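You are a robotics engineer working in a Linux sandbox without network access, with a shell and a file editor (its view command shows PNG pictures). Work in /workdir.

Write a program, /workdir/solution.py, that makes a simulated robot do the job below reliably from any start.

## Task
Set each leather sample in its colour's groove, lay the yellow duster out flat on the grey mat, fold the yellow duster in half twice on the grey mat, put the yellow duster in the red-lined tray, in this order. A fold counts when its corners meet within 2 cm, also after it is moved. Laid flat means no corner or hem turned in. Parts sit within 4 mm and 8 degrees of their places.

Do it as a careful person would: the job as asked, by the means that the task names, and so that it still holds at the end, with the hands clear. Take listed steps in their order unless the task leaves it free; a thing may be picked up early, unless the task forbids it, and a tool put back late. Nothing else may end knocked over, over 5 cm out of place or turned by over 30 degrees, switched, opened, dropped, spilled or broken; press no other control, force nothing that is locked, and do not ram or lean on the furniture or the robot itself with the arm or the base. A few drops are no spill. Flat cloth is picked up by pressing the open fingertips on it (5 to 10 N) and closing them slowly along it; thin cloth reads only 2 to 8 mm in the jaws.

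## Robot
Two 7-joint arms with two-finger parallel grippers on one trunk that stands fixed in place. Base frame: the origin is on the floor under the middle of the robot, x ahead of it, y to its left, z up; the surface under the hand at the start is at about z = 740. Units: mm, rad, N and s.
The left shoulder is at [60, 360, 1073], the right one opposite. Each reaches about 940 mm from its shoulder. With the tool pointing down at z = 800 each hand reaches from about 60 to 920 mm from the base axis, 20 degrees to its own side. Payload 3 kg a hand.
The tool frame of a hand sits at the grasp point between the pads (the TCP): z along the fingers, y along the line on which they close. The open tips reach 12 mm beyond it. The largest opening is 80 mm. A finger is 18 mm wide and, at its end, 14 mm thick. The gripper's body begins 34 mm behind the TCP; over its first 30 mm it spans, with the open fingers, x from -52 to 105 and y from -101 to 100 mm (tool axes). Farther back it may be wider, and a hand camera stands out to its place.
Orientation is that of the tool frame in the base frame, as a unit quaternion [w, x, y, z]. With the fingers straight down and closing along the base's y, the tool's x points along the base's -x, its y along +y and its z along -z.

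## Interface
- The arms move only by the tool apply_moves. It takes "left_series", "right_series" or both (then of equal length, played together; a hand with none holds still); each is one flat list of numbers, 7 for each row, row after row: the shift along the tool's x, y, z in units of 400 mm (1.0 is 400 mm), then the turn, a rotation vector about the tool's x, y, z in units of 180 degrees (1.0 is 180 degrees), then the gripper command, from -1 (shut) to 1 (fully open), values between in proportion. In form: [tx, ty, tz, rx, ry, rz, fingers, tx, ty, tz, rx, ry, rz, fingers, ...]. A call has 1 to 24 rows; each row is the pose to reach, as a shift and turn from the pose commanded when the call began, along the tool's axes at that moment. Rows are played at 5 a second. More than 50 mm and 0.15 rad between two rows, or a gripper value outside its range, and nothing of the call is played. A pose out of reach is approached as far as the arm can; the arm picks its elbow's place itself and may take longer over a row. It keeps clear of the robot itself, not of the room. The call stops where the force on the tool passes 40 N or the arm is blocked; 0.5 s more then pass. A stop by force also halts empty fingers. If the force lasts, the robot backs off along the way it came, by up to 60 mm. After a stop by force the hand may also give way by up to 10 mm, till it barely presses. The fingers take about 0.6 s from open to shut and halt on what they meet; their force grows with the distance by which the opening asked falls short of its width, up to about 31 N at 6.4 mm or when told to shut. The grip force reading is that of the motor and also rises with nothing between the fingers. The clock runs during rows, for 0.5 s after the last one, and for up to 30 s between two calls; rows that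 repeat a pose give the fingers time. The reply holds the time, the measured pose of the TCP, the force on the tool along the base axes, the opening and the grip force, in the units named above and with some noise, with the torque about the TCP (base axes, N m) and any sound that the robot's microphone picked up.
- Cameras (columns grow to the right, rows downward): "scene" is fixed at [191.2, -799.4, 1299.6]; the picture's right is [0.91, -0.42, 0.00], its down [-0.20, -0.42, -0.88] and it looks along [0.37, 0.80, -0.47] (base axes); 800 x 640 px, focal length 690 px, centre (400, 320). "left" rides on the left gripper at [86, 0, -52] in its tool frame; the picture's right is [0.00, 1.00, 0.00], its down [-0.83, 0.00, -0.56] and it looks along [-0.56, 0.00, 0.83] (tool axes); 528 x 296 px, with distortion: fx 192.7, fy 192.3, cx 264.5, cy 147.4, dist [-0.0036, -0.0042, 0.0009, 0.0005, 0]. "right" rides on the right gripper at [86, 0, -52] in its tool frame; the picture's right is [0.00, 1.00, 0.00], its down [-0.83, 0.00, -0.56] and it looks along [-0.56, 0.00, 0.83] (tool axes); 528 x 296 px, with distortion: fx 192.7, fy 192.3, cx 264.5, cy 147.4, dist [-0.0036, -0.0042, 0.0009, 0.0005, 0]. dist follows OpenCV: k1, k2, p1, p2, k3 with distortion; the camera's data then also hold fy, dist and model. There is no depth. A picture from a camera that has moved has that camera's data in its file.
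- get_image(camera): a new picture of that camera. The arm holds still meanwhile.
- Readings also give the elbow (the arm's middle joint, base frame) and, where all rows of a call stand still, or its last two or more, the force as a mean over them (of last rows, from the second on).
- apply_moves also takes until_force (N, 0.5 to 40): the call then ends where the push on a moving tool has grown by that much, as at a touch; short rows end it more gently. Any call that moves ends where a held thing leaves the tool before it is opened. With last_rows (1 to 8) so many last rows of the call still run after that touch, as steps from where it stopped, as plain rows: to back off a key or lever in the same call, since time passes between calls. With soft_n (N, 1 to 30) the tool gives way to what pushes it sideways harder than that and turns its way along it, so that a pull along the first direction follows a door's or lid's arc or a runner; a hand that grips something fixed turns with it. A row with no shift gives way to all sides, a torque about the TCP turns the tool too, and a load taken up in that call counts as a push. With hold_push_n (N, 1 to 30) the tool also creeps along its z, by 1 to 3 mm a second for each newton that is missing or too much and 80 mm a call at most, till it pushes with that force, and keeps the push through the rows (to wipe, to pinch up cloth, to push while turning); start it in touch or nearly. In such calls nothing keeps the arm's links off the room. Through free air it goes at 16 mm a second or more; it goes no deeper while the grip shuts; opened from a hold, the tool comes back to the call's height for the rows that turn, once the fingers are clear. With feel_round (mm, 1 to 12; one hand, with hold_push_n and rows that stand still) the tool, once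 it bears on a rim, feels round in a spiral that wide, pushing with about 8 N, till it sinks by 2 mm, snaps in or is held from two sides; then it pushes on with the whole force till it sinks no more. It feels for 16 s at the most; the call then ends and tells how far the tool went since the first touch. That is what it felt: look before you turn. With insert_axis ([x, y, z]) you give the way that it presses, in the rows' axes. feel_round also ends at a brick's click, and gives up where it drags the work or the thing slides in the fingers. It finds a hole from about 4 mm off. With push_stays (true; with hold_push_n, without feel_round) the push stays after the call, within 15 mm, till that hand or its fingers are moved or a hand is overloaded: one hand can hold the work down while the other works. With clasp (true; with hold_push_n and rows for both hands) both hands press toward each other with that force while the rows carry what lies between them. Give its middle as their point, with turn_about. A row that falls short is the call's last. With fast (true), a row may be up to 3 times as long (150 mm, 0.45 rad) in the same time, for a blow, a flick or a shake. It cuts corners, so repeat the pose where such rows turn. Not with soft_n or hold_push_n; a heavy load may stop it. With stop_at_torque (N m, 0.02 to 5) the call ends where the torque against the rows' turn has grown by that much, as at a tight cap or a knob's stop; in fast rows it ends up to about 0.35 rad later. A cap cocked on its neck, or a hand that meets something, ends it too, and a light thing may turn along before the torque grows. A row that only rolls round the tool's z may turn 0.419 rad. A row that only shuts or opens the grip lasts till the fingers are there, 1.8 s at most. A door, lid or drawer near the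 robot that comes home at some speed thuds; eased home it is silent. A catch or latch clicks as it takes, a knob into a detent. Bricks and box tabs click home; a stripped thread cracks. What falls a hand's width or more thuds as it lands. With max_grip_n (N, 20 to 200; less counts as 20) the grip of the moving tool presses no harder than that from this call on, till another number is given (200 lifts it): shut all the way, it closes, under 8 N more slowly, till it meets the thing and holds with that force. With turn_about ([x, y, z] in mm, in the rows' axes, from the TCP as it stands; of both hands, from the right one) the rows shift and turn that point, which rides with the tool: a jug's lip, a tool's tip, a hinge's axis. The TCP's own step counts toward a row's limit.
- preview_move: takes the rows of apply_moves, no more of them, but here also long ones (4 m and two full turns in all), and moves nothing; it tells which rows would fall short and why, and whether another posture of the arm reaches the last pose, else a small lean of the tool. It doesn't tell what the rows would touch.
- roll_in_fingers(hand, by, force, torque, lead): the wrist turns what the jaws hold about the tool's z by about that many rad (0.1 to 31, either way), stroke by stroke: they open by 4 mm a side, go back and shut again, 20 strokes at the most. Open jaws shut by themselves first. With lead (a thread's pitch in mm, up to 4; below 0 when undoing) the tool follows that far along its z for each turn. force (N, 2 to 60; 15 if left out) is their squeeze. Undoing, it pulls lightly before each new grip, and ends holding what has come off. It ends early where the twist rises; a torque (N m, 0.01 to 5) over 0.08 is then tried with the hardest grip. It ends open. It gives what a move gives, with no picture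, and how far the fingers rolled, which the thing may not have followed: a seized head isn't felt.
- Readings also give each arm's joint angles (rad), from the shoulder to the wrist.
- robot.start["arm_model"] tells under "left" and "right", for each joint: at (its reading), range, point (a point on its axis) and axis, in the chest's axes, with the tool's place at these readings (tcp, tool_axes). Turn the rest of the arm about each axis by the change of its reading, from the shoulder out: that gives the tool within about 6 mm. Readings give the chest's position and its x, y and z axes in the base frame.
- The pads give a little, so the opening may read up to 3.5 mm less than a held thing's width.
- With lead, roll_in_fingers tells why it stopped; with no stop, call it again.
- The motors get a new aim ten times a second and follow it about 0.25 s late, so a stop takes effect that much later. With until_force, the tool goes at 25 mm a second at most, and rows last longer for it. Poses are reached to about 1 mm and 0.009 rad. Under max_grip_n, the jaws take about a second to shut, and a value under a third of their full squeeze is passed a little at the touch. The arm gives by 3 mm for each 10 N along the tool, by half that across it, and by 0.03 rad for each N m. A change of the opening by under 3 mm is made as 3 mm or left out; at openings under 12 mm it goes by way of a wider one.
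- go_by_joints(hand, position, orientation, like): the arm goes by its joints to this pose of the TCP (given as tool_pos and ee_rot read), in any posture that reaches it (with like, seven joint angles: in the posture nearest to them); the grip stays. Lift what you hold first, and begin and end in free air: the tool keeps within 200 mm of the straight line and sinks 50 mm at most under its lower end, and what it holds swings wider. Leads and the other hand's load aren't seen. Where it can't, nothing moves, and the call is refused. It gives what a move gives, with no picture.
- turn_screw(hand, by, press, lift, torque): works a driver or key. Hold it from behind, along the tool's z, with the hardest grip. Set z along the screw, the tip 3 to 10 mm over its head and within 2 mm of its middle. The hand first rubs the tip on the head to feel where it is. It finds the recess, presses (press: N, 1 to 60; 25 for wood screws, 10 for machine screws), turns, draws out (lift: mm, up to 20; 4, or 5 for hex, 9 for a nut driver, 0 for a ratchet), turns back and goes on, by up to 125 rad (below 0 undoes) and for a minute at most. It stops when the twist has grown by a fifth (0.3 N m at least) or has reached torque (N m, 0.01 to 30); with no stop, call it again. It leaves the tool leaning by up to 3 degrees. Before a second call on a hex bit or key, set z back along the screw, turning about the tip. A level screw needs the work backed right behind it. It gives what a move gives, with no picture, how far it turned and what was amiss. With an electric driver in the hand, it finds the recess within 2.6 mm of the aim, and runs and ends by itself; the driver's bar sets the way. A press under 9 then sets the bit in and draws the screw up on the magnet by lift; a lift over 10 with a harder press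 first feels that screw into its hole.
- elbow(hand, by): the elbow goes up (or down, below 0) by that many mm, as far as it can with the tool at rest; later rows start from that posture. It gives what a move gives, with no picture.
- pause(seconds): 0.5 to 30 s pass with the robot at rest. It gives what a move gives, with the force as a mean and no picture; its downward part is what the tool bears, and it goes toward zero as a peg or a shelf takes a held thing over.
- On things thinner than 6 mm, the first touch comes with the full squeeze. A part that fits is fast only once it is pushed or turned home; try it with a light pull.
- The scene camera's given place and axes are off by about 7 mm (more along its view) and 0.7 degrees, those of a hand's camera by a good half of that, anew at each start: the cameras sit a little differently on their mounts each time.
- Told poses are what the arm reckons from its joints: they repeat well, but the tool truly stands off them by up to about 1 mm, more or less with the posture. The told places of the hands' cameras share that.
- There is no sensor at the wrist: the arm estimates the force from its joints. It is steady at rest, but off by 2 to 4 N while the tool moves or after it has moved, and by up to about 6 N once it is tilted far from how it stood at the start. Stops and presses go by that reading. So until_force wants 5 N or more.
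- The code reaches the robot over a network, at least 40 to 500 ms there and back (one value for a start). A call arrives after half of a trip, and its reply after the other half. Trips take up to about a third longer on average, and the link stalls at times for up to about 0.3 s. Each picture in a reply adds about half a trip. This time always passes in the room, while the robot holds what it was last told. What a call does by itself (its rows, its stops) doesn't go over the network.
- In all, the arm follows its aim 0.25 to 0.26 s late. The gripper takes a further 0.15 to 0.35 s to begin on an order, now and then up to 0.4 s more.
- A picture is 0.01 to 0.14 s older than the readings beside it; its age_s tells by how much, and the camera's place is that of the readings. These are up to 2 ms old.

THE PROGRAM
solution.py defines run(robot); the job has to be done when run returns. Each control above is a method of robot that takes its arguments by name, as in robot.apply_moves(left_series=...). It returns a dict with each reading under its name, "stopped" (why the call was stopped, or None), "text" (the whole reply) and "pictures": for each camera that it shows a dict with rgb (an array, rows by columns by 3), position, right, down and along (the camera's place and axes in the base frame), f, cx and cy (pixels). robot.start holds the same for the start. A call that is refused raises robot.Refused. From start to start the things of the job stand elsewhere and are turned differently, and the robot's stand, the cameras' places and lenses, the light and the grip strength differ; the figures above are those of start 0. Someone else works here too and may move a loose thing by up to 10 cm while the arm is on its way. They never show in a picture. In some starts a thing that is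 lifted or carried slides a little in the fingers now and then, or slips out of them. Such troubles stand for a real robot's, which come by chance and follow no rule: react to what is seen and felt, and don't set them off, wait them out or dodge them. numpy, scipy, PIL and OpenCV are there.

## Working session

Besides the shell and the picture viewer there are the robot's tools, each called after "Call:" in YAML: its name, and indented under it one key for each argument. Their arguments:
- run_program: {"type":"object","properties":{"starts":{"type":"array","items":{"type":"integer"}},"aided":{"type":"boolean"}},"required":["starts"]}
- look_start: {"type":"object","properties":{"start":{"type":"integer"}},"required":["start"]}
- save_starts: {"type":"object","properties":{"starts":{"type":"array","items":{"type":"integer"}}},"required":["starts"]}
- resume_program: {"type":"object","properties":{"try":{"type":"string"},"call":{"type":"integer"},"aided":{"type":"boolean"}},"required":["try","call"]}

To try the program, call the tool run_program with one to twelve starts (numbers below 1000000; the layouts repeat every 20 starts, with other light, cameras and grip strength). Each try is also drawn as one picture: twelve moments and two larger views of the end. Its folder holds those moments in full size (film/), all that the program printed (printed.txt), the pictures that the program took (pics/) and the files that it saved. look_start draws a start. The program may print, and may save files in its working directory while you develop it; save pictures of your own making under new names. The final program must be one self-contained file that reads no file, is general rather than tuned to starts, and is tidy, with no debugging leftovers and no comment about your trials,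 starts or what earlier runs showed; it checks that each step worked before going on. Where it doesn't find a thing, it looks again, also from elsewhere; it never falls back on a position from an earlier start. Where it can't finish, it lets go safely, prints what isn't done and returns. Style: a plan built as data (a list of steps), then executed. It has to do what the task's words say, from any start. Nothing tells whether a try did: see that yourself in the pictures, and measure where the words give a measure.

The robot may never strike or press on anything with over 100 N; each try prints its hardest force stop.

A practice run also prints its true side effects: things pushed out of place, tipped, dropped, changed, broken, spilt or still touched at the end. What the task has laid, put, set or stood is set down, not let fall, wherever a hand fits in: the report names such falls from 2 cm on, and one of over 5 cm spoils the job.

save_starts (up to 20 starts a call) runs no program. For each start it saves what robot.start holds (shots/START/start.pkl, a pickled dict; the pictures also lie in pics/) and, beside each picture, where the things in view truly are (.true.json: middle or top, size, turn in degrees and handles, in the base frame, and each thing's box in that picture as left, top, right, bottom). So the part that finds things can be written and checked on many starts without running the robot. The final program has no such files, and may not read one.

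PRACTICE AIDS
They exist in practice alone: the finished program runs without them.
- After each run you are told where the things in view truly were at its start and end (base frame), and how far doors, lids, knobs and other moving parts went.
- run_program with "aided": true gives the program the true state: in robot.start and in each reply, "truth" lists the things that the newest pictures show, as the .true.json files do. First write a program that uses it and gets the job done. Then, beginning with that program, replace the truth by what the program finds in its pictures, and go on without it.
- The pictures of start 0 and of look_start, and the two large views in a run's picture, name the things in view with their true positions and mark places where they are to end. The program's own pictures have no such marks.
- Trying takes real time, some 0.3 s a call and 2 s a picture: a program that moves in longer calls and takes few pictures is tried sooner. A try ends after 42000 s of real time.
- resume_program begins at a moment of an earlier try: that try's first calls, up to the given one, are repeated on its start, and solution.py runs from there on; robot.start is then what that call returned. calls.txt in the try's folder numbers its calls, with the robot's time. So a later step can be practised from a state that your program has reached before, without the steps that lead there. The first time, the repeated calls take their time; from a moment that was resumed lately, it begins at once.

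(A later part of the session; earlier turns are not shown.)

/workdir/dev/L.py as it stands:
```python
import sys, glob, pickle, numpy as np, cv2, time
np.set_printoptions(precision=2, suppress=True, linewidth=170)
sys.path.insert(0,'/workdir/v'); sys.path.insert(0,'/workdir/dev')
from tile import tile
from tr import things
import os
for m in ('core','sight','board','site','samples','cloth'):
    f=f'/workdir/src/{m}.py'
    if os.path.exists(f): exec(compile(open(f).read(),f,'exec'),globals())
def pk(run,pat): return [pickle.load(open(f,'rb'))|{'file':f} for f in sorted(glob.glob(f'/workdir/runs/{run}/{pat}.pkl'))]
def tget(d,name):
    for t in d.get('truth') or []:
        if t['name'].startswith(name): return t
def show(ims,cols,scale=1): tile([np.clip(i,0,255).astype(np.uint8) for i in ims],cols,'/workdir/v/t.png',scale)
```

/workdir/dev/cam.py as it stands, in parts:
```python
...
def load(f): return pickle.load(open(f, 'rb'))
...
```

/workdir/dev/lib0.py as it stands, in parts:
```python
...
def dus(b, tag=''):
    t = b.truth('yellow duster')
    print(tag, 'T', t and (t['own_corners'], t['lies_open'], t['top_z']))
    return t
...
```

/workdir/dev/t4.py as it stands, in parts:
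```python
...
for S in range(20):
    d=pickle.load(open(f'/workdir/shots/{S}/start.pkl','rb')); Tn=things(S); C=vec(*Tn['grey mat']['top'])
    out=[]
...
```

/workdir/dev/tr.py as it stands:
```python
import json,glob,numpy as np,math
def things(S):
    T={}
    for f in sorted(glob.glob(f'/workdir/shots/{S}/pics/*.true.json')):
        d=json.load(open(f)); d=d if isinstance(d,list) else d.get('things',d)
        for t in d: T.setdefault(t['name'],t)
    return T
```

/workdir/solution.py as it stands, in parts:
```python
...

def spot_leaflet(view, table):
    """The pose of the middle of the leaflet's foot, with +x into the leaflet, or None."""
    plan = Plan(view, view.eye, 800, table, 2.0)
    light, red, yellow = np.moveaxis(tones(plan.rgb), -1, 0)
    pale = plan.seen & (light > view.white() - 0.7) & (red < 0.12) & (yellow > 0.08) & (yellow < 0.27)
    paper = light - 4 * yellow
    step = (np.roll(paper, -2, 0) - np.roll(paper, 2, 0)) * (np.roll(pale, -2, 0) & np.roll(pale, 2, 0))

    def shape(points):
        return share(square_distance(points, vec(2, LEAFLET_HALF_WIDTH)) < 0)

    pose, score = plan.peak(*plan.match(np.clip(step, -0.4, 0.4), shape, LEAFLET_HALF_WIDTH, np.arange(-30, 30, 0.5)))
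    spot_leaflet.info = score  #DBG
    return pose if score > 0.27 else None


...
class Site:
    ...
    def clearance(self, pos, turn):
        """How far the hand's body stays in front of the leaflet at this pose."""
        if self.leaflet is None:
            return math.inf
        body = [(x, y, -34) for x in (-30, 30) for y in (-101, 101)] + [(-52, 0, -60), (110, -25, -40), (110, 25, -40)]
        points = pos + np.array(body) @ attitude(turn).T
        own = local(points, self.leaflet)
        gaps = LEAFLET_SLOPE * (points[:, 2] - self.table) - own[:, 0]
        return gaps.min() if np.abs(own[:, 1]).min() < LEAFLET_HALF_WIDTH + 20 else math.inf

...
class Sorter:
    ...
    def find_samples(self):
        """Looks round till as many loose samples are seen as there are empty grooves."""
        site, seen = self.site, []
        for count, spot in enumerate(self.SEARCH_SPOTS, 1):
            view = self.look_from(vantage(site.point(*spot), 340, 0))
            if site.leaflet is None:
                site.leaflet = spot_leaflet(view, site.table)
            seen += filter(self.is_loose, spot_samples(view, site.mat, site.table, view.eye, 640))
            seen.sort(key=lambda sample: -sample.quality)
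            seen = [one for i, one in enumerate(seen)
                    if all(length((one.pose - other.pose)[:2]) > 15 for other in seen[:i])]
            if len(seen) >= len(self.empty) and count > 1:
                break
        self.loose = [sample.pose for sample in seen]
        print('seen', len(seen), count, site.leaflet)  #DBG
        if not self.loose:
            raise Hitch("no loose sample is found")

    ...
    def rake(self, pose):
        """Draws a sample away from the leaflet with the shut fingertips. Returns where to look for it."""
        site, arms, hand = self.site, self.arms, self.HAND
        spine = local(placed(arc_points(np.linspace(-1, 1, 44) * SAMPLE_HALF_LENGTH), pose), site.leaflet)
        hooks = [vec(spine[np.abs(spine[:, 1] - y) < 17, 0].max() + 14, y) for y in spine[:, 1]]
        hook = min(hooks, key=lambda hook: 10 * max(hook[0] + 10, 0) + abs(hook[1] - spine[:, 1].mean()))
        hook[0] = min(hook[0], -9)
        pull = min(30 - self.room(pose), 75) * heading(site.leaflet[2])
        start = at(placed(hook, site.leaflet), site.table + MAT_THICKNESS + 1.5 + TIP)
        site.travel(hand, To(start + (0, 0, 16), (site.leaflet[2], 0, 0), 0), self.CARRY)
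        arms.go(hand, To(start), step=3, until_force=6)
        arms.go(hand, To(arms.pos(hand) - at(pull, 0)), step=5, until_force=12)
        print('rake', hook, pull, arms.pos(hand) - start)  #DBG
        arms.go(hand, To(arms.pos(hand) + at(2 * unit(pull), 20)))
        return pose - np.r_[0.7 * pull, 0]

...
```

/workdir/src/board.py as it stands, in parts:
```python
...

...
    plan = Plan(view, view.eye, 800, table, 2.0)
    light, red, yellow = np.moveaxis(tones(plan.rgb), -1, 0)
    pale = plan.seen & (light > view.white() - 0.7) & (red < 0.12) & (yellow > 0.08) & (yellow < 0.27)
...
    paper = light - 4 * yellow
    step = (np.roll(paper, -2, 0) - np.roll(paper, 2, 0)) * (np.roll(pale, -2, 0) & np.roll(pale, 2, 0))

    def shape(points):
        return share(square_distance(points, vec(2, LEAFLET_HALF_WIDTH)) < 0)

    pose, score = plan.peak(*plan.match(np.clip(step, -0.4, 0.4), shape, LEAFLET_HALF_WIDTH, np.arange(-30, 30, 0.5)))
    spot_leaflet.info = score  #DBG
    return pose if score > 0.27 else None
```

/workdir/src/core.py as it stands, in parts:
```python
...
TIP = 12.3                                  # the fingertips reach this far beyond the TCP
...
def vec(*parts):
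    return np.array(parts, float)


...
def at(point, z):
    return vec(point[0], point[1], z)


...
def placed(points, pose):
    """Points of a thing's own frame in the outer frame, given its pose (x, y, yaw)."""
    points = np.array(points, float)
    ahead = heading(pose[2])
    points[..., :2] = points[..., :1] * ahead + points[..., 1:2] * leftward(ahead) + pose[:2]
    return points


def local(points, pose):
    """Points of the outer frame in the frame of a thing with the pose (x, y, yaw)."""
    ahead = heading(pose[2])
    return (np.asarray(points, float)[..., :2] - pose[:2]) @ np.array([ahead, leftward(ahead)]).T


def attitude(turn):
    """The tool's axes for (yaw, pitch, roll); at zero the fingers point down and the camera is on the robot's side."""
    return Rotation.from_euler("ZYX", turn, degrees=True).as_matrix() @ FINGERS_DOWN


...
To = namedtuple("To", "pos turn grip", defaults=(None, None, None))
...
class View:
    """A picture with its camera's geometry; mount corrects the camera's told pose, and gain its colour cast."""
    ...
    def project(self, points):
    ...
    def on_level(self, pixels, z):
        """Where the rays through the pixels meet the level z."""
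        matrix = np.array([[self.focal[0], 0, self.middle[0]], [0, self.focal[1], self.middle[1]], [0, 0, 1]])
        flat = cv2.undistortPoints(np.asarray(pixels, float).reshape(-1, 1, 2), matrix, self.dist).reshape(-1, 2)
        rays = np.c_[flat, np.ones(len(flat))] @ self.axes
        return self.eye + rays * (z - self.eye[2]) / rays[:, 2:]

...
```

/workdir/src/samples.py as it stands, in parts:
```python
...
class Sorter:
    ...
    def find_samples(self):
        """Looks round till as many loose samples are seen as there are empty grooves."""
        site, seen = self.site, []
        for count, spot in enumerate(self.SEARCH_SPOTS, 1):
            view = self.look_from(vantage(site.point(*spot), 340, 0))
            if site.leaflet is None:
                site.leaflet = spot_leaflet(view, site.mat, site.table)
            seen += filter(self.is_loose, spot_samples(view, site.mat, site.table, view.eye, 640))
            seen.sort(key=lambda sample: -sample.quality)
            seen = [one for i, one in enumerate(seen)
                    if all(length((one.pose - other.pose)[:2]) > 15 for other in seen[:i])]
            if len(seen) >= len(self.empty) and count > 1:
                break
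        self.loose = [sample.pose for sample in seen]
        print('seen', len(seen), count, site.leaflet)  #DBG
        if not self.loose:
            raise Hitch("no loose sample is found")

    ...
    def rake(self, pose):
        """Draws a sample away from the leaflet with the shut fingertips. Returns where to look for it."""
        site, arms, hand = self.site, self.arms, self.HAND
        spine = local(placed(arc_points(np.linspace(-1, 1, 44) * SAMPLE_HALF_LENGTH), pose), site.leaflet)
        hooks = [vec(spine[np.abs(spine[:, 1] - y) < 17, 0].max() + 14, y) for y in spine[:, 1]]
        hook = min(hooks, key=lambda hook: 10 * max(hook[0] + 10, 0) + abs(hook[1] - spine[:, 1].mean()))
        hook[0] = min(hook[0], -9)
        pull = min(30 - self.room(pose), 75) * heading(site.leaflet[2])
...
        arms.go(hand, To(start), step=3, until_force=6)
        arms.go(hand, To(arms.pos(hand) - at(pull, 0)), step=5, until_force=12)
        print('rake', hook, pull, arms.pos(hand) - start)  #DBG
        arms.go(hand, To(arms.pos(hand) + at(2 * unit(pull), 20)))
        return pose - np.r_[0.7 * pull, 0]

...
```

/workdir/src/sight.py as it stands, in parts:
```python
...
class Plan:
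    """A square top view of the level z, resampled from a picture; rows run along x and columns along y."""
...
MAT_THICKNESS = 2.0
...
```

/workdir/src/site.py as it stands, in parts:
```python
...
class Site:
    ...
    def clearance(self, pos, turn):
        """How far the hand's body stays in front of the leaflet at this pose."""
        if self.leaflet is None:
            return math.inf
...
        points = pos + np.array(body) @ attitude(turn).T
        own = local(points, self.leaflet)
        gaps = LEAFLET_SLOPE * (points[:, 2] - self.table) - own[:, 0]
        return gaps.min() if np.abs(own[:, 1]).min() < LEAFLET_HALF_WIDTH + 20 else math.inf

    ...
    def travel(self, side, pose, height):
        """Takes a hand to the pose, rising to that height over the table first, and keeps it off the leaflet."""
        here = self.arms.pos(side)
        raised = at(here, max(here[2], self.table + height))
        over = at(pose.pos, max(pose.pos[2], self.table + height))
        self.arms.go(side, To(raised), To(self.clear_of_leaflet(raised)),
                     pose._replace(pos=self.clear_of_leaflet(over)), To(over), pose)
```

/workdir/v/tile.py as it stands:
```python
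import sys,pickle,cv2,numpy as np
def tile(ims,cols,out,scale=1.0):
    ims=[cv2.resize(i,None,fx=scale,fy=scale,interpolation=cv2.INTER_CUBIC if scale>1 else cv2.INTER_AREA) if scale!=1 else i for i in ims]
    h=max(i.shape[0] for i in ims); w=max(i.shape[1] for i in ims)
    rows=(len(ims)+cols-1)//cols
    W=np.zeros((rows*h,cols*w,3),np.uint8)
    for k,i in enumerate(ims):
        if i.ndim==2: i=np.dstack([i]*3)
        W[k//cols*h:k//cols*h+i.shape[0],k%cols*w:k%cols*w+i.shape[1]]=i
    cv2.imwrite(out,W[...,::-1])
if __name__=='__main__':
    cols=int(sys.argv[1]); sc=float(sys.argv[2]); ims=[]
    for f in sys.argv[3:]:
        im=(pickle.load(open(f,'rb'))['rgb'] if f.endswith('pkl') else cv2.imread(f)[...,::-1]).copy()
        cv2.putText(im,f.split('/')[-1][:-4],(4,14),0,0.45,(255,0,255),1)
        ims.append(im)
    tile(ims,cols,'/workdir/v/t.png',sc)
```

Call:
run_program:
  starts: [6,19,11,17]
  aided: true

```text
start 6: the program ran to its end; ended at 140 s after 84 calls; force stops 0; side effects: none; picture: runs/033_start6/film.png
truly, at the start (base frame, mm): grooved sample board middle [345.0, -317.0, 748.0], turned -80.0 degrees; tan leather sample middle [697.0, -302.0, 745.0], turned 176.0 degrees; black leather sample middle [543.0, -418.0, 745.0], turned -80.0 degrees; red leather sample middle [642.0, -485.0, 745.0], turned -106.0 degrees; teal leather sample middle [505.0, -327.0, 745.0], turned -99.0 degrees; brown studded leather sample middle [439.0, -485.0, 745.0], turned -79.0 degrees; silver glitter leather sample middle [499.0, -376.0, 745.0], turned -85.0 degrees; pink glitter leather sample middle [604.0, -336.0, 745.0], turned -35.0 degrees; yellow duster middle [638.0, 241.0, 757.0], its own corners [[724.0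, 275.0, 741.0], [723.0, 190.0, 741.0], [563.0, 280.0, 741.0], [645.0, 333.0, 741.0]], 22% lying open; grey mat top [467.0, -90.0, 742.0], turned 90.0 degrees; cloth tray top [387.0, 206.0, 744.0], turned -91.0 degrees; red-lined tray middle [387.0, 206.0, 752.0], turned -91.0 degrees; sample leaflet middle [816.0, -305.0, 873.0], turned -90.0 degrees
truly, at the end (base frame, mm): grooved sample board middle [345.0, -317.0, 748.0], turned -80.0 degrees; tan leather sample middle [697.0, -302.0, 745.0], turned 176.0 degrees; black leather sample middle [543.0, -418.0, 745.0], turned -80.0 degrees; red leather sample middle [642.0, -485.0, 745.0], turned -106.0 degrees; teal leather sample middle [505.0, -327.0, 745.0], turned -99.0 degrees; brown studded leather sample middle [439.0, -485.0, 745.0], turned -79.0 degrees; silver glitter leather sample middle [499.0, -376.0, 745.0], turned -85.0 degrees; pink glitter leather sample middle [604.0, -336.0, 745.0], turned -35.0 degrees; yellow duster middle [638.0, 241.0, 757.0], its own corners [[724.0, 275.0, 741.0], [723.0, 190.0, 741.0], [563.0, 280.0, 741.0], [645.0, 333.0, 741.0]], 22% lying open; grey mat top [467.0, -90.0, 742.0], turned 90.0 degrees; cloth tray top [387.0, 206.0, 744.0], turned -91.0 degrees; folded teal t-shirt middle [423.0, -652.0, 771.0], turned -89.0 degrees; folded teal t-shirt middle [426.0, -648.0, 750.0], turned -91.0 degrees; red-lined tray middle [387.0, 206.0, 752.0], turned -91.0 degrees
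left [-5.1  4.6  2.5 -0.6 -0.  -0.3] 754.3 right [-4.2  2.1  2.3  0.1 -0.3 -0.3] 753.9 mat err [-0.33 -0.66] 739.8
check [] stray 0.01
seen 7 2 [ 251.66 -543.46    0.  ]
HITCH a sample is not where it was seen
HITCH a sample is not where it was seen
HITCH a sample is not where it was seen
HITCH a sample is not where it was seen
HITCH a sample is not where it was seen
HITCH a sample is not where it was seen
HITCH a sample is not where it was seen
seen 7 2 [ 251.66 -543.46    0.  ]
HITCH a sample is not where it was seen
HITCH a sample is not where it was seen
HITCH a sample is not where it was seen
HITCH a sample is not where it was seen
HITCH a sample is not where it was seen
HITCH a sample is not where it was seen
HITCH a sample is not where it was seen
tan [125.8 353.2] -104.0 0 -6.0 | bla [183.2 177.5] 0.0 0 -6.0 | red [241.8 265.1] -26.0 0 -6.0 | tea [ 37.3 157.2] -19.0 0 -6.0 | bro [156.2  63.3] 1.0 0 -6.0 | sil [ 34.3 141.8] -5.0 0 -6.0 | pin [-10.7 248.9] 45.0 0 -6.0 | 
139.6 110.1004867553711

start 19: the program ran to its end; ended at 301 s after 155 calls; force stops 0; side effects: none; picture: runs/033_start19/film.png
truly, at the start (base frame, mm): grooved sample board middle [427.0, -250.0, 746.0], turned -98.0 degrees; tan leather sample middle [675.0, -212.0, 745.0], turned 105.0 degrees; black leather sample middle [698.0, -359.0, 745.0], turned 58.0 degrees; red leather sample middle [689.0, -291.0, 745.0], turned -81.0 degrees; teal leather sample middle [613.0, -159.0, 745.0], turned 106.0 degrees; brown studded leather sample middle [565.0, -338.0, 745.0], turned -81.0 degrees; silver glitter leather sample middle [566.0, -271.0, 745.0], turned 40.0 degrees; pink glitter leather sample middle [727.0, -108.0, 745.0], turned 171.0 degrees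; yellow duster middle [675.0, 364.0, 755.0], its own corners [[762.0, 412.0, 741.0], [770.0, 327.0, 747.0], [592.0, 359.0, 741.0], [661.0, 453.0, 741.0]], 28% lying open; grey mat top [517.0, 60.0, 742.0], turned 90.0 degrees; cloth tray top [439.0, 370.0, 744.0], turned -90.0 degrees; red-lined tray middle [439.0, 370.0, 752.0], turned -90.0 degrees; sample leaflet middle [870.0, -121.0, 873.0], turned -86.0 degrees; folded teal t-shirt middle [473.0, -502.0, 771.0], turned -89.0 degrees; folded teal t-shirt middle [476.0, -498.0, 750.0], turned -91.0 degrees
truly, at the end (base frame, mm): grooved sample board middle [427.0, -249.0, 746.0], turned -98.0 degrees; tan leather sample middle [437.0, -175.0, 753.0], turned -98.0 degrees; black leather sample middle [435.0, -200.0, 753.0], turned -98.0 degrees; red leather sample middle [430.0, -223.0, 753.0], turned -98.0 degrees; teal leather sample middle [428.0, -249.0, 753.0], turned -98.0 degrees; brown studded leather sample middle [423.0, -273.0, 753.0], turned -98.0 degrees; silver glitter leather sample middle [419.0, -299.0, 753.0], turned -97.0 degrees; pink glitter leather sample middle [418.0, -323.0, 753.0], turned -98.0 degrees; yellow duster middle [675.0, 364.0, 755.0], its own corners [[762.0, 412.0, 741.0], [770.0, 327.0, 747.0], [592.0, 359.0, 741.0], [661.0, 453.0, 741.0]], 28% lying open; grey mat top [517.0, 60.0, 742.0], turned 90.0 degrees; cloth tray top [439.0, 370.0, 744.0], turned -90.0 degrees; folded teal t-shirt middle [473.0, -502.0, 771.0], turned -89.0 degrees; folded teal t-shirt middle [476.0, -498.0, 750.0], turned -91.0 degrees; red-lined tray middle [439.0, 370.0, 752.0], turned -90.0 degrees; blue-lined tray middle [682.0, -505.0, 750.0], turned -90.0 degrees; sample leaflet middle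 [870.0, -121.0, 873.0], turned -86.0 degrees
left [ 5.   4.2  3.9 -0.4  0.1  0.4] 754.4 right [ 2.2 -0.5  6.2  0.2 -0.2 -0.3] 754.5 mat err [0.08 0.29] 740.1500000000001
check [] stray 0.01
seen 7 2 [ 775.14 -126.28    4.  ]
sil t 82 hold [ -0.   -0.6 -90. ] 16.4 0.88 aim 1.20 [-0.1 -0.2 -0.1] 170 182 short -0.1 w 5.3 check [5] stray 0.01
bro t 107 hold [  0.3  -0.1 -90.2] 17.1 0.95 aim 1.31 [0.1 0.3 0. ] 162 172 short -0.4 w 5.3 check [4, 5] stray 0.01
tea t 135 hold [ -1.2   0.3 -89.4] 15.2 0.95 aim 1.29 [ 0.1  0.4 -0. ] 136 140 short -0.5 w 5.3 check [3, 4, 5] stray 0.01
tan t 167 hold [ -0.6   0.7 -89.7] 16.3 0.98 aim 1.03 [ 0.5  0.1 -0. ] 85 91 short -0.3 w 5.3 check [0, 3, 4, 5] stray 0.01
red t 196 hold [ -0.9   0.3 -89.5] 16.6 0.96 aim 1.28 [-0.2  0.3  0. ] 84 85 short -0.3 w 5.9 check [0, 2, 3, 4, 5] stray 0.02
bla t 227 hold [  0.4   0.5 -90.2] 15.9 0.97 aim 1.15 [ 0.1  0.1 -0.2] 50 50 short 0.3 w 5.9 check [0, 1, 2, 3, 4, 5] stray 0.02
rake [-26.45  21.24] [55.36  3.87] [-54.87  -3.87   1.05]
pin t 276 hold [ -0.9   0.2 -89.5] 16.1 0.88 aim 0.98 [-0.4  0.5  0. ] 27 28 short -0.5 w 5.9 check [0, 1, 2, 3, 4, 5, 6] stray 0.03
tan [-0.3 -0.4] 0.0 0 5.0 | bla [-0.2  1.1] 0.0 0 5.0 | red [-1.8 -0.6] 0.0 0 5.0 | tea [-0.7  1. ] 0.0 0 5.0 | bro [-1.3 -0.6] 0.0 0 5.0 | sil [ 0. -1.] 1.0 0 5.0 | pin [-1.1  1.4] 0.0 0 5.0 | 
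300.8 254.57149124145508

start 11: the program ran to its end; ended at 303 s after 163 calls; force stops 0; side effects: none; picture: runs/033_start11/film.png
truly, at the start (base frame, mm): grooved sample board middle [393.0, -356.0, 746.0], turned -93.0 degrees; tan leather sample middle [653.0, -246.0, 747.0], turned 10.0 degrees; black leather sample middle [545.0, -410.0, 745.0], turned -144.0 degrees; red leather sample middle [683.0, -371.0, 745.0], turned 88.0 degrees; teal leather sample middle [573.0, -249.0, 746.0], turned -123.0 degrees; brown studded leather sample middle [655.0, -443.0, 745.0], turned -78.0 degrees; silver glitter leather sample middle [602.0, -327.0, 745.0], turned -103.0 degrees; pink glitter leather sample middle [742.0, -276.0, 745.0], turned 170.0 degrees; yellow duster middle [680.0, 304.0, 756.0], its own corners [[787.0, 345.0, 741.0], [780.0, 276.0, 757.0], [591.0, 284.0, 741.0], [663.0, 391.0, 742.0]], 27% lying open; grey mat top [517.0, -40.0, 742.0], turned 90.0 degrees; cloth tray top [418.0, 291.0, 744.0], turned -90.0 degrees; sample leaflet middle [871.0, -258.0, 873.0], turned -89.0 degrees; folded teal t-shirt middle [473.0, -602.0, 771.0], turned -89.0 degrees; red-lined tray middle [418.0, 291.0, 752.0], turned -90.0 degrees; folded teal t-shirt middle [476.0, -598.0, 750.0], turned -91.0 degrees; blue-lined tray middle [682.0, -605.0, 750.0], turned -90.0 degrees
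truly, at the end (base frame, mm): grooved sample board middle [393.0, -356.0, 746.0], turned -93.0 degrees; tan leather sample middle [397.0, -281.0, 753.0], turned -94.0 degrees; black leather sample middle [397.0, -306.0, 753.0], turned -93.0 degrees; red leather sample middle [394.0, -331.0, 753.0], turned -93.0 degrees; teal leather sample middle [392.0, -355.0, 753.0], turned -93.0 degrees; brown studded leather sample middle [392.0, -381.0, 753.0], turned -93.0 degrees; silver glitter leather sample middle [390.0, -406.0, 753.0], turned -93.0 degrees; pink glitter leather sample middle [390.0, -431.0, 753.0], turned -94.0 degrees; yellow duster middle [680.0, 304.0, 756.0], its own corners [[787.0, 345.0, 741.0], [780.0, 276.0, 757.0], [591.0, 284.0, 741.0], [663.0, 391.0, 742.0]], 27% lying open; grey mat top [517.0, -40.0, 742.0], turned 90.0 degrees; cloth tray top [418.0, 291.0, 744.0], turned -90.0 degrees; folded teal t-shirt middle [473.0, -602.0, 771.0], turned -89.0 degrees; folded teal t-shirt middle [476.0, -598.0, 750.0], turned -91.0 degrees; red-lined tray middle [418.0, 291.0, 752.0], turned -90.0 degrees; blue-lined tray middle [682.0, -605.0, 750.0], turned -90.0 degrees; sample leaflet middle [875.0, -258.0, 873.0], turned -89.0 degrees
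left [ 1.  -2.2  1.8  0.  -0.1 -0.3] 754.4 right [-0.1 -0.5 -6.1 -0.1 -0.   0. ] 754.5 mat err [-0.28  0.06] 740.1500000000001
check [] stray 0.05
seen 7 2 [ 776.3  -262.87    0.  ]
bla t 78 hold [ -0.7   0.3 -89.6] 15.7 0.97 aim 1.36 [0.1 0.3 0. ] 196 205 short -0.4 w 6.0 check [1] stray 0.09
sil t 106 hold [  0.6  -0.  -90.3] 16.3 0.94 aim 1.24 [-0.   0.4 -0. ] 164 174 short 0.6 w 5.2 check [1, 5] stray 0.05
tea t 126 hold [  1.4   0.1 -90.8] 15.8 0.91 aim 1.32 [-0.2  0.6  0.1] 131 142 short -0.1 w 5.2 check [1, 3, 5] stray 0.11
bro t 148 hold [ -0.2  -0.  -89.9] 15.7 0.96 aim 1.27 [0.3 0.1 0. ] 115 116 short 0.4 w 5.2 check [1, 3, 4, 5] stray 0.06
tan t 172 hold [ -2.8   0.1 -88.5] 16.7 0.94 aim 1.22 [0.  0.5 0. ] 81 84 short -0.3 w 5.0 check [0, 1, 3, 4, 5] stray 0.07
red t 200 hold [ -0.3   0.  -89.8] 15.7 0.96 aim 1.33 [0.3 0.6 0.1] 57 59 short 0.7 w 6.0 check [0, 1, 2, 3, 4, 5] stray 0.11
rake [-14.36 -13.67] [67.96  0.  ] [-68.34   0.03   6.05]
rake [-32.04 -12.96] [50.36  0.  ] [-50.76   0.03  -0.25]
pin t 275 hold [ -1.7  -0.3 -89.1] 16.6 0.98 aim 1.06 [ 0.4  0.1 -0.2] 30 31 short 0.4 w 6.0 check [0, 1, 2, 3, 4, 5, 6] stray 0.07
tan [-0.7  0.1] -1.0 0 5.0 | bla [-0.7  1.4] 0.0 0 5.0 | red [-0.6 -0.3] 0.0 0 5.0 | tea [-1.5 -1.1] 0.0 0 5.0 | bro [-0.6  0.3] 0.0 0 5.0 | sil [-0.5 -0.4] 0.0 0 5.0 | pin [-0.5  1. ] -1.0 0 5.0 | 
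303.2 256.08393478393555

start 17: the program ran to its end; ended at 186 s after 90 calls; force stops 0; side effects: none; picture: runs/033_start17/film.png
truly, at the start (base frame, mm): grooved sample board middle [455.0, -207.0, 748.0], turned 109.0 degrees; tan leather sample middle [721.0, -305.0, 745.0], turned -86.0 degrees; black leather sample middle [648.0, -363.0, 745.0], turned 3.0 degrees; red leather sample middle [727.0, -351.0, 745.0], turned -96.0 degrees; teal leather sample middle [716.0, -422.0, 745.0], turned -35.0 degrees; brown studded leather sample middle [557.0, -373.0, 745.0], turned -47.0 degrees; silver glitter leather sample middle [623.0, -258.0, 745.0], turned -69.0 degrees; pink glitter leather sample middle [785.0, -119.0, 745.0], turned 3.0 degrees; yellow duster middle [738.0, 325.0, 758.0], its own corners [[808.0, 362.0, 741.0], [824.0, 292.0, 745.0], [664.0, 362.0, 741.0], [753.0, 414.0, 741.0]], 22% lying open; grey mat top [567.0, 10.0, 742.0], turned 90.0 degrees; cloth tray top [481.0, 327.0, 744.0], turned -85.0 degrees; red-lined tray middle [481.0, 327.0, 752.0], turned -85.0 degrees; folded teal t-shirt middle [523.0, -552.0, 771.0], turned -89.0 degrees; folded teal t-shirt middle [526.0, -548.0, 750.0], turned -91.0 degrees
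truly, at the end (base frame, mm): grooved sample board middle [455.0, -207.0, 748.0], turned 109.0 degrees; tan leather sample middle [721.0, -305.0, 745.0], turned -86.0 degrees; black leather sample middle [648.0, -363.0, 745.0], turned 3.0 degrees; red leather sample middle [727.0, -351.0, 745.0], turned -96.0 degrees; teal leather sample middle [716.0, -422.0, 745.0], turned -35.0 degrees; brown studded leather sample middle [557.0, -373.0, 745.0], turned -47.0 degrees; silver glitter leather sample middle [623.0, -258.0, 745.0], turned -69.0 degrees; pink glitter leather sample middle [785.0, -119.0, 745.0], turned 3.0 degrees; yellow duster middle [738.0, 325.0, 758.0], its own corners [[808.0, 362.0, 741.0], [824.0, 292.0, 745.0], [664.0, 362.0, 741.0], [753.0, 414.0, 741.0]], 22% lying open; grey mat top [567.0, 10.0, 742.0], turned 90.0 degrees; cloth tray top [481.0, 327.0, 744.0], turned -85.0 degrees; red-lined tray middle [481.0, 327.0, 752.0], turned -85.0 degrees
left [ 1.1  0.4 -0.8  0.3  0.1 -0. ] 754.2 right [ 2.2 -5.6  4.5 -0.1 -0.2 -0.3] 753.9 mat err [-0.16 -0.18] 739.75
check [] stray 0.01
seen 7 2 [ 350.38 -129.06    0.  ]
HITCH a sample is not where it was seen
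HITCH a sample is not where it was seen
HITCH a sample is not where it was seen
HITCH a sample is not where it was seen
STOP 114.0 ['go:230', 'travel:753', 'look_from:785', 'close_look:875'] a move was refused: row 1 steps farther than a row can; nothing moved
HITCH a move was refused: row 1 steps farther than a row can; nothing moved
STOP 117.1 ['go:230', 'travel:753', 'look_from:785', 'close_look:875'] a move was refused: row 1 steps farther than a row can; nothing moved
HITCH a move was refused: row 1 steps farther than a row can; nothing moved
HITCH a sample is not where it was seen
seen 7 2 [ 350.38 -129.06    0.  ]
HITCH a sample is not where it was seen
HITCH a sample is not where it was seen
HITCH a sample is not where it was seen
HITCH a sample is not where it was seen
HITCH a sample is not where it was seen
HITCH a sample is not where it was seen
HITCH a sample is not where it was seen
tan [ -96.8 -220.7] 165.0 0 -6.0 | bla [-155.7 -127.8] -106.0 0 -6.0 | red [-192.5 -212. ] 155.0 0 -6.0 | tea [-281.4 -174.4] -144.0 0 -6.0 | bro [-207.9  -40.7] -156.0 0 -6.0 | sil [-145.3 -142.1] -178.0 0 -6.0 | pin [ -94.6 -336.7] -106.0 0 -6.0 | 
186.2 137.74977731704712
```

```bash
cd /workdir/src; python3 - <<'E'
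s=open('board.py').read()
s=s.replace('''def spot_leaflet(view, table):
    """The pose of the middle of the leaflet's foot, with +x into the leaflet, or None."""''','''def spot_leaflet(view, mat, table):
    """The pose of the middle of the leaflet's foot, beyond the mat's middle, with +x into the leaflet; or None."""''')
s=s.replace('''    paper = light - 4 * yellow
''','''    pale &= local(plan.xy, mat)[..., 0] > 100
    paper = light - 4 * yellow
''')
open('board.py','w').write(s)
s=open('site.py').read()
s=s.replace("body = [(x, y, -34) for x in (-30, 30) for y in (-101, 101)] + [(-52, 0, -60), (110, -25, -40), (110, 25, -40)]",
"body = [(x, sign * y, -34) for x, y in ((-52, 25), (-30, 101), (30, 101), (108, 25)) for sign in (-1, 1)]")
open('site.py','w').write(s)
s=open('samples.py').read()
s=s.replace("spot_leaflet(view, site.table)","spot_leaflet(view, site.mat, site.table)")
s=s.replace('''        start = at(placed(hook, site.leaflet), site.table + MAT_THICKNESS + 1.5 + TIP)
        site.travel(hand, To(start + (0, 0, 16), (site.leaflet[2], 0, 0), 0), self.CARRY)
''','''        turn = (site.leaflet[2], -11, 0)
        start = at(placed(hook, site.leaflet), site.table + MAT_THICKNESS + 2.7) - TIP * attitude(turn)[:, 2]
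        site.travel(hand, To(start + (0, 0, 16), turn, 0), self.CARRY)
''')
open('samples.py','w').write(s)
E
cd ../dev; cat > t20.py <<'E'
from L import *
for run in ('033_start6','033_start17','033_start11','033_start19'):
    C=vec(*things(int(run.split('start')[1]))['grey mat']['top'][:2],0)
    for d in pk(run,'*find_samples')[:2]: print(run,spot_leaflet(View(d,d['mount'],d['gain']),C,740),'%.2f'%spot_leaflet.info)
E
python3 t20.py; for r in 003 004 005 006 007 008 009; do echo $r $(ls ../runs/${r}_start0/*.pkl 2>/dev/null | xargs -n1 basename); done; cat e3.py e4.py e5.py
```

```text
033_start6 None 0.00
033_start6 [ 718.62 -304.37    0.  ] 0.40
033_start17 None 0.00
033_start17 [ 830.67 -191.34    1.  ] 0.37
033_start11 None 0.00
033_start11 [ 776.3  -262.87    0.  ] 0.37
033_start19 None 0.00
033_start19 [ 775.14 -126.28    4.  ] 0.38
003 b0.pkl b1.pkl b2.pkl b3.pkl b4.pkl
004 c0.pkl c1.pkl c2.pkl c3.pkl c4.pkl c5.pkl c6.pkl
005 d0.pkl d1.pkl d2.pkl d3.pkl d4.pkl d5.pkl
006 e0.pkl e1_300.pkl e1_315.pkl e1_330.pkl e1_345.pkl e2.pkl
007 f0.pkl f1.pkl f2.pkl f3.pkl f4.pkl f5.pkl f6.pkl f7.pkl
008 f0.pkl f1.pkl f2.pkl f3.pkl f4.pkl f5.pkl f6.pkl f7.pkl
009 f0.pkl f2.pkl f3.pkl f4.pkl f5.pkl f6.pkl f7.pkl
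def run(robot):
    b = Bot(robot)
    b.last = robot.pause(seconds=0.5); b.grip={'left':0,'right':80}
    t = dus(b); 
    b.look('right'); b.last = robot.pause(seconds=0.5); t=dus(b)
    c = np.array(t['own_corners']); A = c[np.argmin(c[:,2])]
    R = aim((0.2,1,-0.3),(0,0,1))
    print(robot.preview_move(right_series=b.rows('right',[(A+V(-20,-150,40),R,80)]))['text'])
    b.go('right', (V(520,-260,980),down(45,0)), (V(560,-200,980),down(90,0)), (A+V(-20,-150,60),R)); b.show()
    b.look('right','c0')
    b.go('right', (A+V(-10,-60,30),R)); b.look('right','c1'); t=dus(b)
    c = np.array(t['own_corners']); A = c[np.argmin(c[:,2])]
    b.go('right', (A+V(0,5,20),R), step=20); b.look('right','c2')
    b.go('right', (None,None,0),(None,None,0),(None,None,0)); b.look('right','c3'); b.show(); dus(b)
    b.go('left', (None,None,80),(None,None,80),(None,None,80),(V(500,330,1150),)); dus(b)
    b.play({'right':[(V(560,0,1230),aim((0.2,1,-3),(0,1,1)))]}); b.show(); dus(b)
    b.go('left', (V(500,330,1000),aim((0,-1,-0.7),(0,0,-1))))
    b.look('left','c4'); b.look('scene','c5'); b.look('right','c6'); dus(b); b.show()
def run(robot):
    b = Bot(robot); sync(b); t0=time.time()
    b.look('left'); sync(b)
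    b.go('left', (V(580,-80,1060),), (V(580,190,800),), (V(580,250,790),), step=30)
    b.play({'left':[(None,None,80),(None,None,80),(V(560,330,950),)], 'right':[(None,),(None,),view((540,60,MAT),400,0)]})
    b.look('right','d0'); sync(b); c = corners(b)
    A = c[np.argmin(c[:,1])]; print(time.time()-t0)
    b.go('right', view(A+V(0,30,0),170,90)); b.look('right','d1')
    pinch(b, {'right': (A+V(0,22,0), down(90))}); b.look('right','d2'); corners(b); print(time.time()-t0)
    b.go('right', (b.pos('right')+V(0,0,40),), (V(540,100,1200),), step=35); b.look('right','d3');  corners(b)
    b.go('left', (V(520,400,1000),aim((0,-1,-0.7),(0,0,-1))))
    b.look('left','d4'); corners(b)
    b.play({'left': [(V(450,400,1050),down(0))], 'right':[(V(580,200,1180),)]})
    b.go('right', (V(580,-180,800),), (V(580,-230,780),), step=30); corners(b)
    b.go('left', view((540,60,MAT),400,0)); b.look('left','d5'); sync(b); corners(b); b.show(); print(time.time()-t0)
def shut(b, sides, n=2, push=7, to=0):
    paths = {}
    for s in sides:
        p, R, g = b.pos(s), b.rot(s), b.grip[s]
        paths[s] = [(p, R, g + (to - g) * min(1, (i + 1) / n)) for i in range(n)]
    b.play(paths, hold_push_n=push)
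def run(robot):
    b = Bot(robot); sync(b); t0=time.time()
    b.look('left'); sync(b); c = corners(b); C = c[3]
    e1 = V(-0.6,-0.8,0); e2 = V(0.8,-0.6,0)
    pinch(b, {'left': (C+55*e1+20*e2, down(-90))}, opening=35); b.look('left','e0')
    b.last = robot.pause(seconds=0.5); b.show()
    L = np.linalg.norm(b.pos('left')-b.pos('right')); print('L', L)
    b.play({'left':[(b.pos('left')+V(0,0,40),),(V(640,60+140,1000),)], 'right':[(b.pos('right')+V(0,20,20),),(V(640,60-140,1000),)]}); b.show(); corners(b)
    for d in (300,315,330,345):
        b.play({'left':[(V(640,60+d/2,1000),)]*3, 'right':[(V(640,60-d/2,1000),)]*3}); print(d, b.force('left'), b.force('right'), b.width('left'), b.width('right'), corners(b))
        b.look('left',f'e1_{d}')
    d=330
    b.play({s:[(V(640,60+k*d/2,970),),(V(450,60+k*d/2,785),),(V(420,60+k*d/2,765),)] for s,k in (('left',1),('right',-1))}, step=25); corners(b)
    b.play({'left':[(None,None,50),(b.pos('left')+V(0,0,60),),view((520,60,MAT),400,0)+(80,)], 'right':[(None,None,50),(b.pos('right')+V(0,0,60),),(V(480,-330,950),None,80)]})
    b.look('left','e2'); sync(b); corners(b); b.show(); print(time.time()-t0)
```

```bash
cd /workdir/dev; cat > t21.py <<'E'
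from L import *
import json
from PIL import Image
ims=[]
for S in range(20):
    t=things(S)['yellow duster']; c=np.array(t['own_corners']); C=vec(*things(S)['grey mat']['top'][:2],0)
    print(S,(c-C).astype(int).tolist(),t['lies_open'],t['top_z'])
    st=pickle.load(open(f'/workdir/shots/{S}/start.pkl','rb')); v=View(st['pictures']['left'],np.zeros(6),np.ones(3))
    pl=Plan(v,c.mean(0),330,750,1.3); im=np.ascontiguousarray(pl.rgb)
    for i,p in enumerate(c):
        q=v.on_level(v.project(p),750)[0]; r,k=((q[:2]-pl.origin)/1.3).astype(int); cv2.putText(im,str(i),(int(k)-4,int(r)+4),0,0.45,(255,0,0),1)
    ims.append(im[::-1,::-1] if 0 else im)
show(ims,5,1)
E
python3 t21.py
```

```text
0 [[299, 360, 741], [277, 278, 748], [68, 327, 741], [199, 411, 742]] 0.27 804.0
1 [[302, 358, 741], [283, 283, 752], [109, 347, 741], [169, 431, 742]] 0.26 796.0
2 [[286, 362, 741], [296, 281, 744], [111, 319, 744], [162, 397, 741]] 0.26 791.0
3 [[262, 392, 741], [294, 330, 748], [108, 319, 741], [194, 421, 741]] 0.25 797.0
4 [[247, 408, 741], [279, 333, 741], [110, 310, 741], [161, 420, 741]] 0.26 799.0
5 [[265, 393, 741], [291, 320, 748], [95, 339, 741], [122, 429, 741]] 0.29 797.0
6 [[257, 365, 741], [256, 280, 741], [96, 370, 741], [178, 423, 741]] 0.22 798.0
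7 [[238, 364, 741], [261, 286, 748], [89, 343, 741], [106, 395, 741]] 0.28 789.0
8 [[289, 339, 741], [298, 241, 748], [137, 299, 743], [224, 370, 741]] 0.26 804.0
9 [[257, 380, 741], [277, 309, 747], [66, 349, 741], [190, 433, 743]] 0.29 801.0
10 [[239, 379, 741], [273, 300, 741], [90, 334, 741], [107, 373, 741]] 0.24 804.0
11 [[270, 385, 741], [263, 316, 757], [74, 324, 741], [146, 431, 742]] 0.27 799.0
12 [[283, 303, 741], [295, 234, 752], [114, 307, 741], [194, 373, 741]] 0.25 804.0
13 [[282, 394, 741], [285, 310, 741], [95, 344, 742], [176, 431, 741]] 0.26 797.0
14 [[285, 357, 741], [300, 275, 750], [112, 307, 741], [179, 403, 741]] 0.27 788.0
15 [[260, 370, 741], [272, 285, 753], [74, 313, 741], [101, 397, 742]] 0.29 800.0
16 [[270, 352, 741], [266, 268, 741], [69, 322, 742], [183, 376, 748]] 0.26 785.0
17 [[241, 352, 741], [257, 282, 745], [97, 352, 741], [186, 404, 741]] 0.22 793.0
18 [[254, 345, 741], [264, 261, 747], [81, 292, 741], [160, 392, 741]] 0.27 800.0
19 [[245, 352, 741], [253, 267, 747], [75, 299, 741], [144, 393, 741]] 0.28 789.0
```

View /workdir/v/t.png

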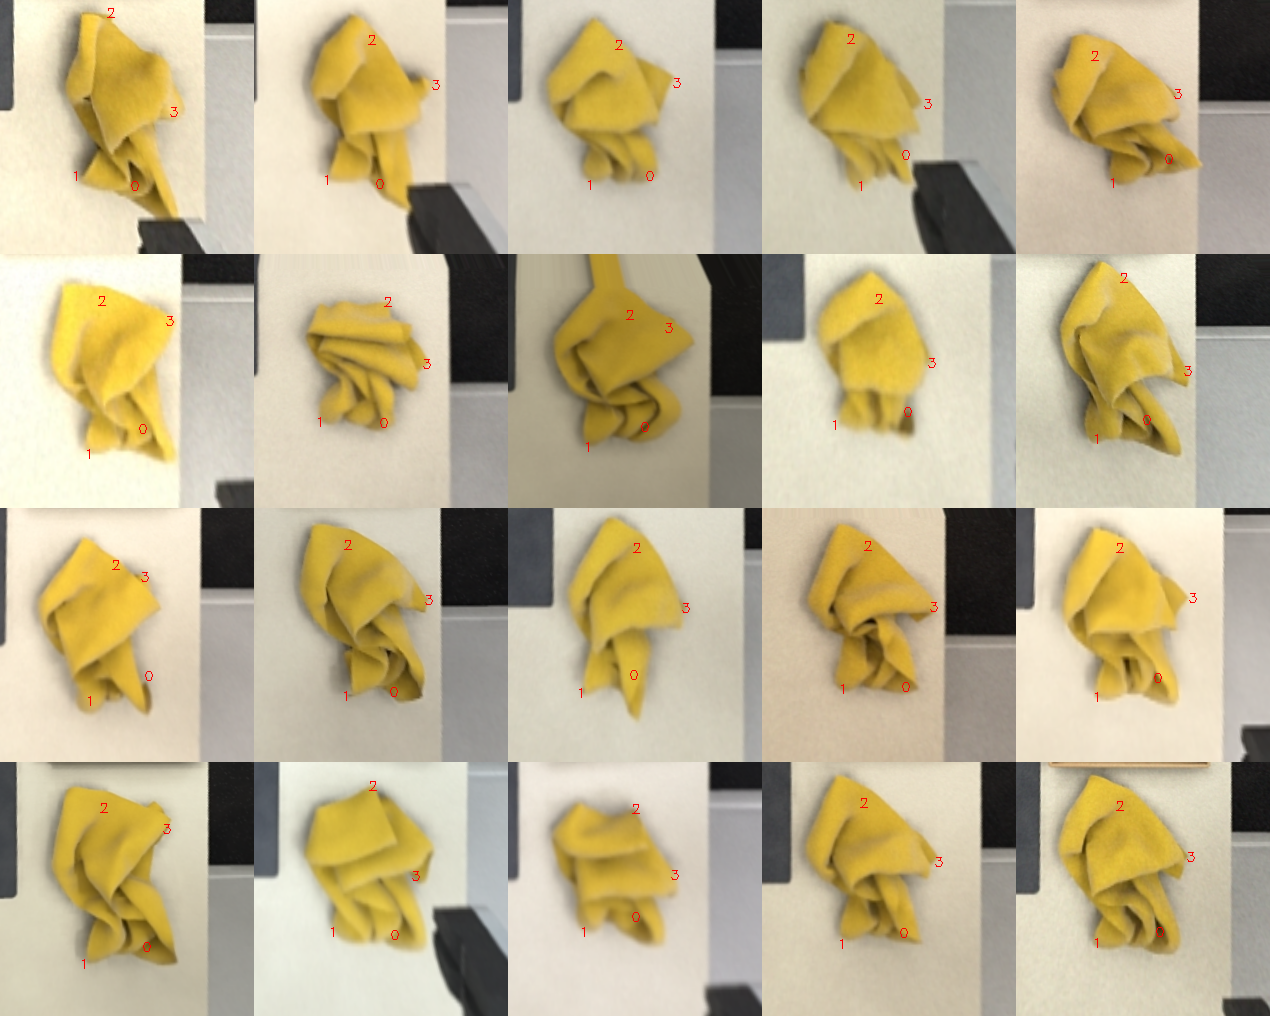

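```bash
cd /workdir/dev; cat > t22.py <<'E'
from L import *
ims=[]
for run,p in (('005','d0'),('005','d5'),('006','e2'),('007','f7'),('008','f7'),('009','f7')):
    d=pk(run+'_start0',p)[0]; v=View(d,np.zeros(6),np.ones(3)); c=np.array(tget(d,'yellow')['own_corners'])
    pl=Plan(v,(540,50),520,746,1.5); im=np.ascontiguousarray(pl.rgb)
    for i,q in enumerate(c):
        r,k=((q[:2]-pl.origin)/1.5).astype(int); cv2.putText(im,str(i),(int(k)-4,int(r)+4),0,0.45,(255,0,0),1)
    ims.append(im)
for run,p in (('003','b2'),('005','d4'),('006','e1_330')):
    d=pk(run+'_start0',p)[0]; ims.append(cv2.resize(np.asarray(d['rgb'])[:,116:412],(347,347)))
show(ims,3,1)
E
python3 t22.py; cat e2.py; cat ../runs/00[3-6]_start0/printed.txt | grep -v '^   ' | cut -c1-170
```

```text
def run(robot):
    b = Bot(robot)
    t = dus(b); c = np.array(t['centre'])
    t0=time.time()
    b.play({'left': [(V(c[0]-30,c[1],900), down(0), 60),(V(c[0]-30,c[1],800),)], 'right':[(V(450,-350,1000),down(0))]})
    b.go('left', (V(c[0]-30,c[1],740),), until_force=6, step=8); b.show('touch'); print(b.last['text'][:200], time.time()-t0)
    b.look('left','b0')
    b.go('left', *[(None,None,g) for g in (50,40,30,20,10,0,0,0)], hold_push_n=6); b.show('closed'); dus(b); print(time.time()-t0)
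    b.look('left','b1')
    b.go('left', (V(c[0]-30,c[1],1000),),(V(550,100,1150),), step=25); b.show('lifted'); dus(b); print(time.time()-t0)
    b.look('left','b2'); b.look('scene','b3')
    b.go('right', (V(500,-220,950),aim((0,1,-0.7),(0,0,-1))) ); b.show('look')
    b.look('right','b4'); dus(b)
    print(time.time()-t0)
 T ([[816.0, 420.0, 741.0], [794.0, 338.0, 748.0], [585.0, 387.0, 741.0], [716.0, 471.0, 742.0]], 0.27, 804.0)
STOPPED stopped in row 7 (left hand): the force on the tool changed by as much as was asked; the commanded pose now lies on the row's line, as far along as the tool got
touch t 5.5 stop stopped in row 7 (left hand): the force on the tool changed by as much as was asked; the commanded pose now lies on the row's line, as far along as the t
time_s: 5.5
left_tool_pos: [678.0, 387.9, 754.9]
left_ee_rot: [0.0, 0.0, 1.0, -0.003]
left_ft_force: [1.3, 0.2, 3.2]
left_torque: [0.02, 0.19, 0.12]
left_gripper_width: 59.7
left_grasp_force: 0.1
left 9.516378402709961
closed t 14.3 stop None 
 T ([[818.0, 419.0, 741.0], [792.0, 338.0, 746.0], [573.0, 397.0, 741.0], [688.0, 460.0, 760.0]], 0.22, 792.0)
39.34642744064331
lifted t 20.7 stop None 
 T ([[579.0, 174.0, 1023.0], [611.0, 46.0, 945.0], [470.0, 116.0, 995.0], [564.0, 142.0, 1066.0]], 0.17, 1172.0)
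65.47474527359009
look t 24.6 stop None 
 T ([[583.0, 176.0, 1024.0], [619.0, 62.0, 943.0], [484.0, 130.0, 995.0], [564.0, 142.0, 1066.0]], 0.16, 1172.0)
82.67913103103638
 T ([[580.0, 176.0, 1023.0], [622.0, 65.0, 943.0], [485.0, 136.0, 996.0], [564.0, 142.0, 1065.0]], 0.15, 1172.0)
 T ([[582.0, 177.0, 1024.0], [618.0, 62.0, 943.0], [484.0, 132.0, 995.0], [564.0, 142.0, 1066.0]], 0.16, 1172.0)
every row is in reach
 t 35.1 stop None 
 T ([[584.0, 176.0, 1023.0], [620.0, 63.0, 943.0], [485.0, 132.0, 995.0], [564.0, 142.0, 1066.0]], 0.16, 1172.0)
 t 40.8 stop None 
 T ([[576.0, 177.0, 1024.0], [620.0, 73.0, 945.0], [485.0, 129.0, 994.0], [564.0, 141.0, 1065.0]], 0.14, 1172.0)
 T ([[661.0, 56.0, 743.0], [620.0, 73.0, 945.0], [602.0, -6.0, 757.0], [560.0, 98.0, 743.0]], 0.18, 982.0)
 t 45.6 stop None 
 T ([[642.0, 80.0, 784.0], [605.0, 52.0, 1007.0], [537.0, -48.0, 834.0], [564.0, 99.0, 743.0]], 0.14, 1047.0)
 T ([[655.0, 92.0, 785.0], [605.0, 52.0, 1007.0], [533.0, -39.0, 831.0], [564.0, 99.0, 743.0]], 0.14, 1047.0)
 t 49.0 stop None 
 T ([[628.0, 196.0, 754.0], [588.0, 44.0, 744.0], [498.0, 134.0, 752.0], [598.0, 199.0, 745.0]], 0.29, 810.0)
42.7026572227478
STOPPED stopped in row 3 (right hand): the force on the tool changed by as much as was asked; the commanded pose now lies on the row's line, as far along as the tool got
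pinched t 50.5 stop None 
 T ([[628.0, 195.0, 754.0], [587.0, 40.0, 745.0], [499.0, 131.0, 755.0], [598.0, 199.0, 745.0]], 0.28, 809.0)
71.03575801849365
 T ([[549.0, 112.0, 940.0], [534.0, 82.0, 1174.0], [554.0, 72.0, 941.0], [548.0, 169.0, 831.0]], 0.18, 1192.0)
 T ([[549.0, 113.0, 941.0], [534.0, 82.0, 1174.0], [555.0, 72.0, 941.0], [545.0, 160.0, 831.0]], 0.17, 1193.0)
 T ([[595.0, -54.0, 754.0], [574.0, -242.0, 748.0], [591.0, -43.0, 744.0], [522.0, 136.0, 743.0]], 0.44, 786.0)
 T ([[596.0, -54.0, 754.0], [574.0, -243.0, 748.0], [591.0, -43.0, 745.0], [522.0, 134.0, 743.0]], 0.44, 786.0)
 t 70.9 stop None 
123.7258358001709
 T ([[596.0, -54.0, 754.0], [574.0, -243.0, 748.0], [591.0, -43.0, 745.0], [522.0, 134.0, 743.0]], 0.44, 786.0)
STOPPED stopped in row 3 (left hand): the force on the tool changed by as much as was asked; the commanded pose now lies on the row's line, as far along as the tool got
pinched t 81.6 stop None 
 t 83.0 stop None 
L 315.565429031762
 t 85.3 stop None 
 T ([[635.0, 60.0, 781.0], [636.0, -94.0, 968.0], [644.0, 91.0, 786.0], [656.0, 235.0, 992.0]], 0.25, 997.0)
 T ([[634.0, 62.0, 787.0], [636.0, -105.0, 969.0], [643.0, 91.0, 794.0], [659.0, 243.0, 992.0]], 0.23, 999.0)
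300 [-0.6 -0.5  0. ] [-2.   0.4 -0.3] 1.6 2.2 [[ 634.   62.  787.]
 [ 636. -105.  969.]
 [ 643.   91.  794.]
 [ 659.  243.  992.]]
 T ([[633.0, 63.0, 792.0], [637.0, -111.0, 968.0], [642.0, 92.0, 799.0], [659.0, 251.0, 990.0]], 0.2, 998.0)
315 [-0.1 -1.5  0.2] [-1.6  0.5 -1.6] 1.6 2.2 [[ 633.   63.  792.]
 [ 637. -111.  968.]
 [ 642.   92.  799.]
 [ 659.  251.  990.]]
 T ([[638.0, 62.0, 799.0], [636.0, -119.0, 967.0], [635.0, 91.0, 807.0], [663.0, 251.0, 991.0]], 0.21, 999.0)
330 [-1.2 -0.1  0.5] [-2.2  1.1  0.6] 1.6 2.2 [[ 638.   62.  799.]
 [ 636. -119.  967.]
 [ 635.   91.  807.]
 [ 663.  251.  991.]]
 T ([[643.0, 64.0, 805.0], [635.0, -126.0, 968.0], [620.0, 91.0, 815.0], [666.0, 252.0, 991.0]], 0.2, 999.0)
345 [-1.6 -2.6  0.4] [-2.3  1.4  0.3] 1.6 2.2 [[ 643.   64.  805.]
 [ 635. -126.  968.]
 [ 620.   91.  815.]
 [ 666.  252.  991.]]
 T ([[619.0, 66.0, 748.0], [420.0, -121.0, 743.0], [599.0, 94.0, 743.0], [433.0, 259.0, 777.0]], 0.48, 777.0)
 T ([[618.0, 67.0, 747.0], [417.0, -117.0, 757.0], [599.0, 95.0, 743.0], [435.0, 266.0, 766.0]], 0.5, 766.0)
 t 101.0 stop None 
71.13597249984741
```

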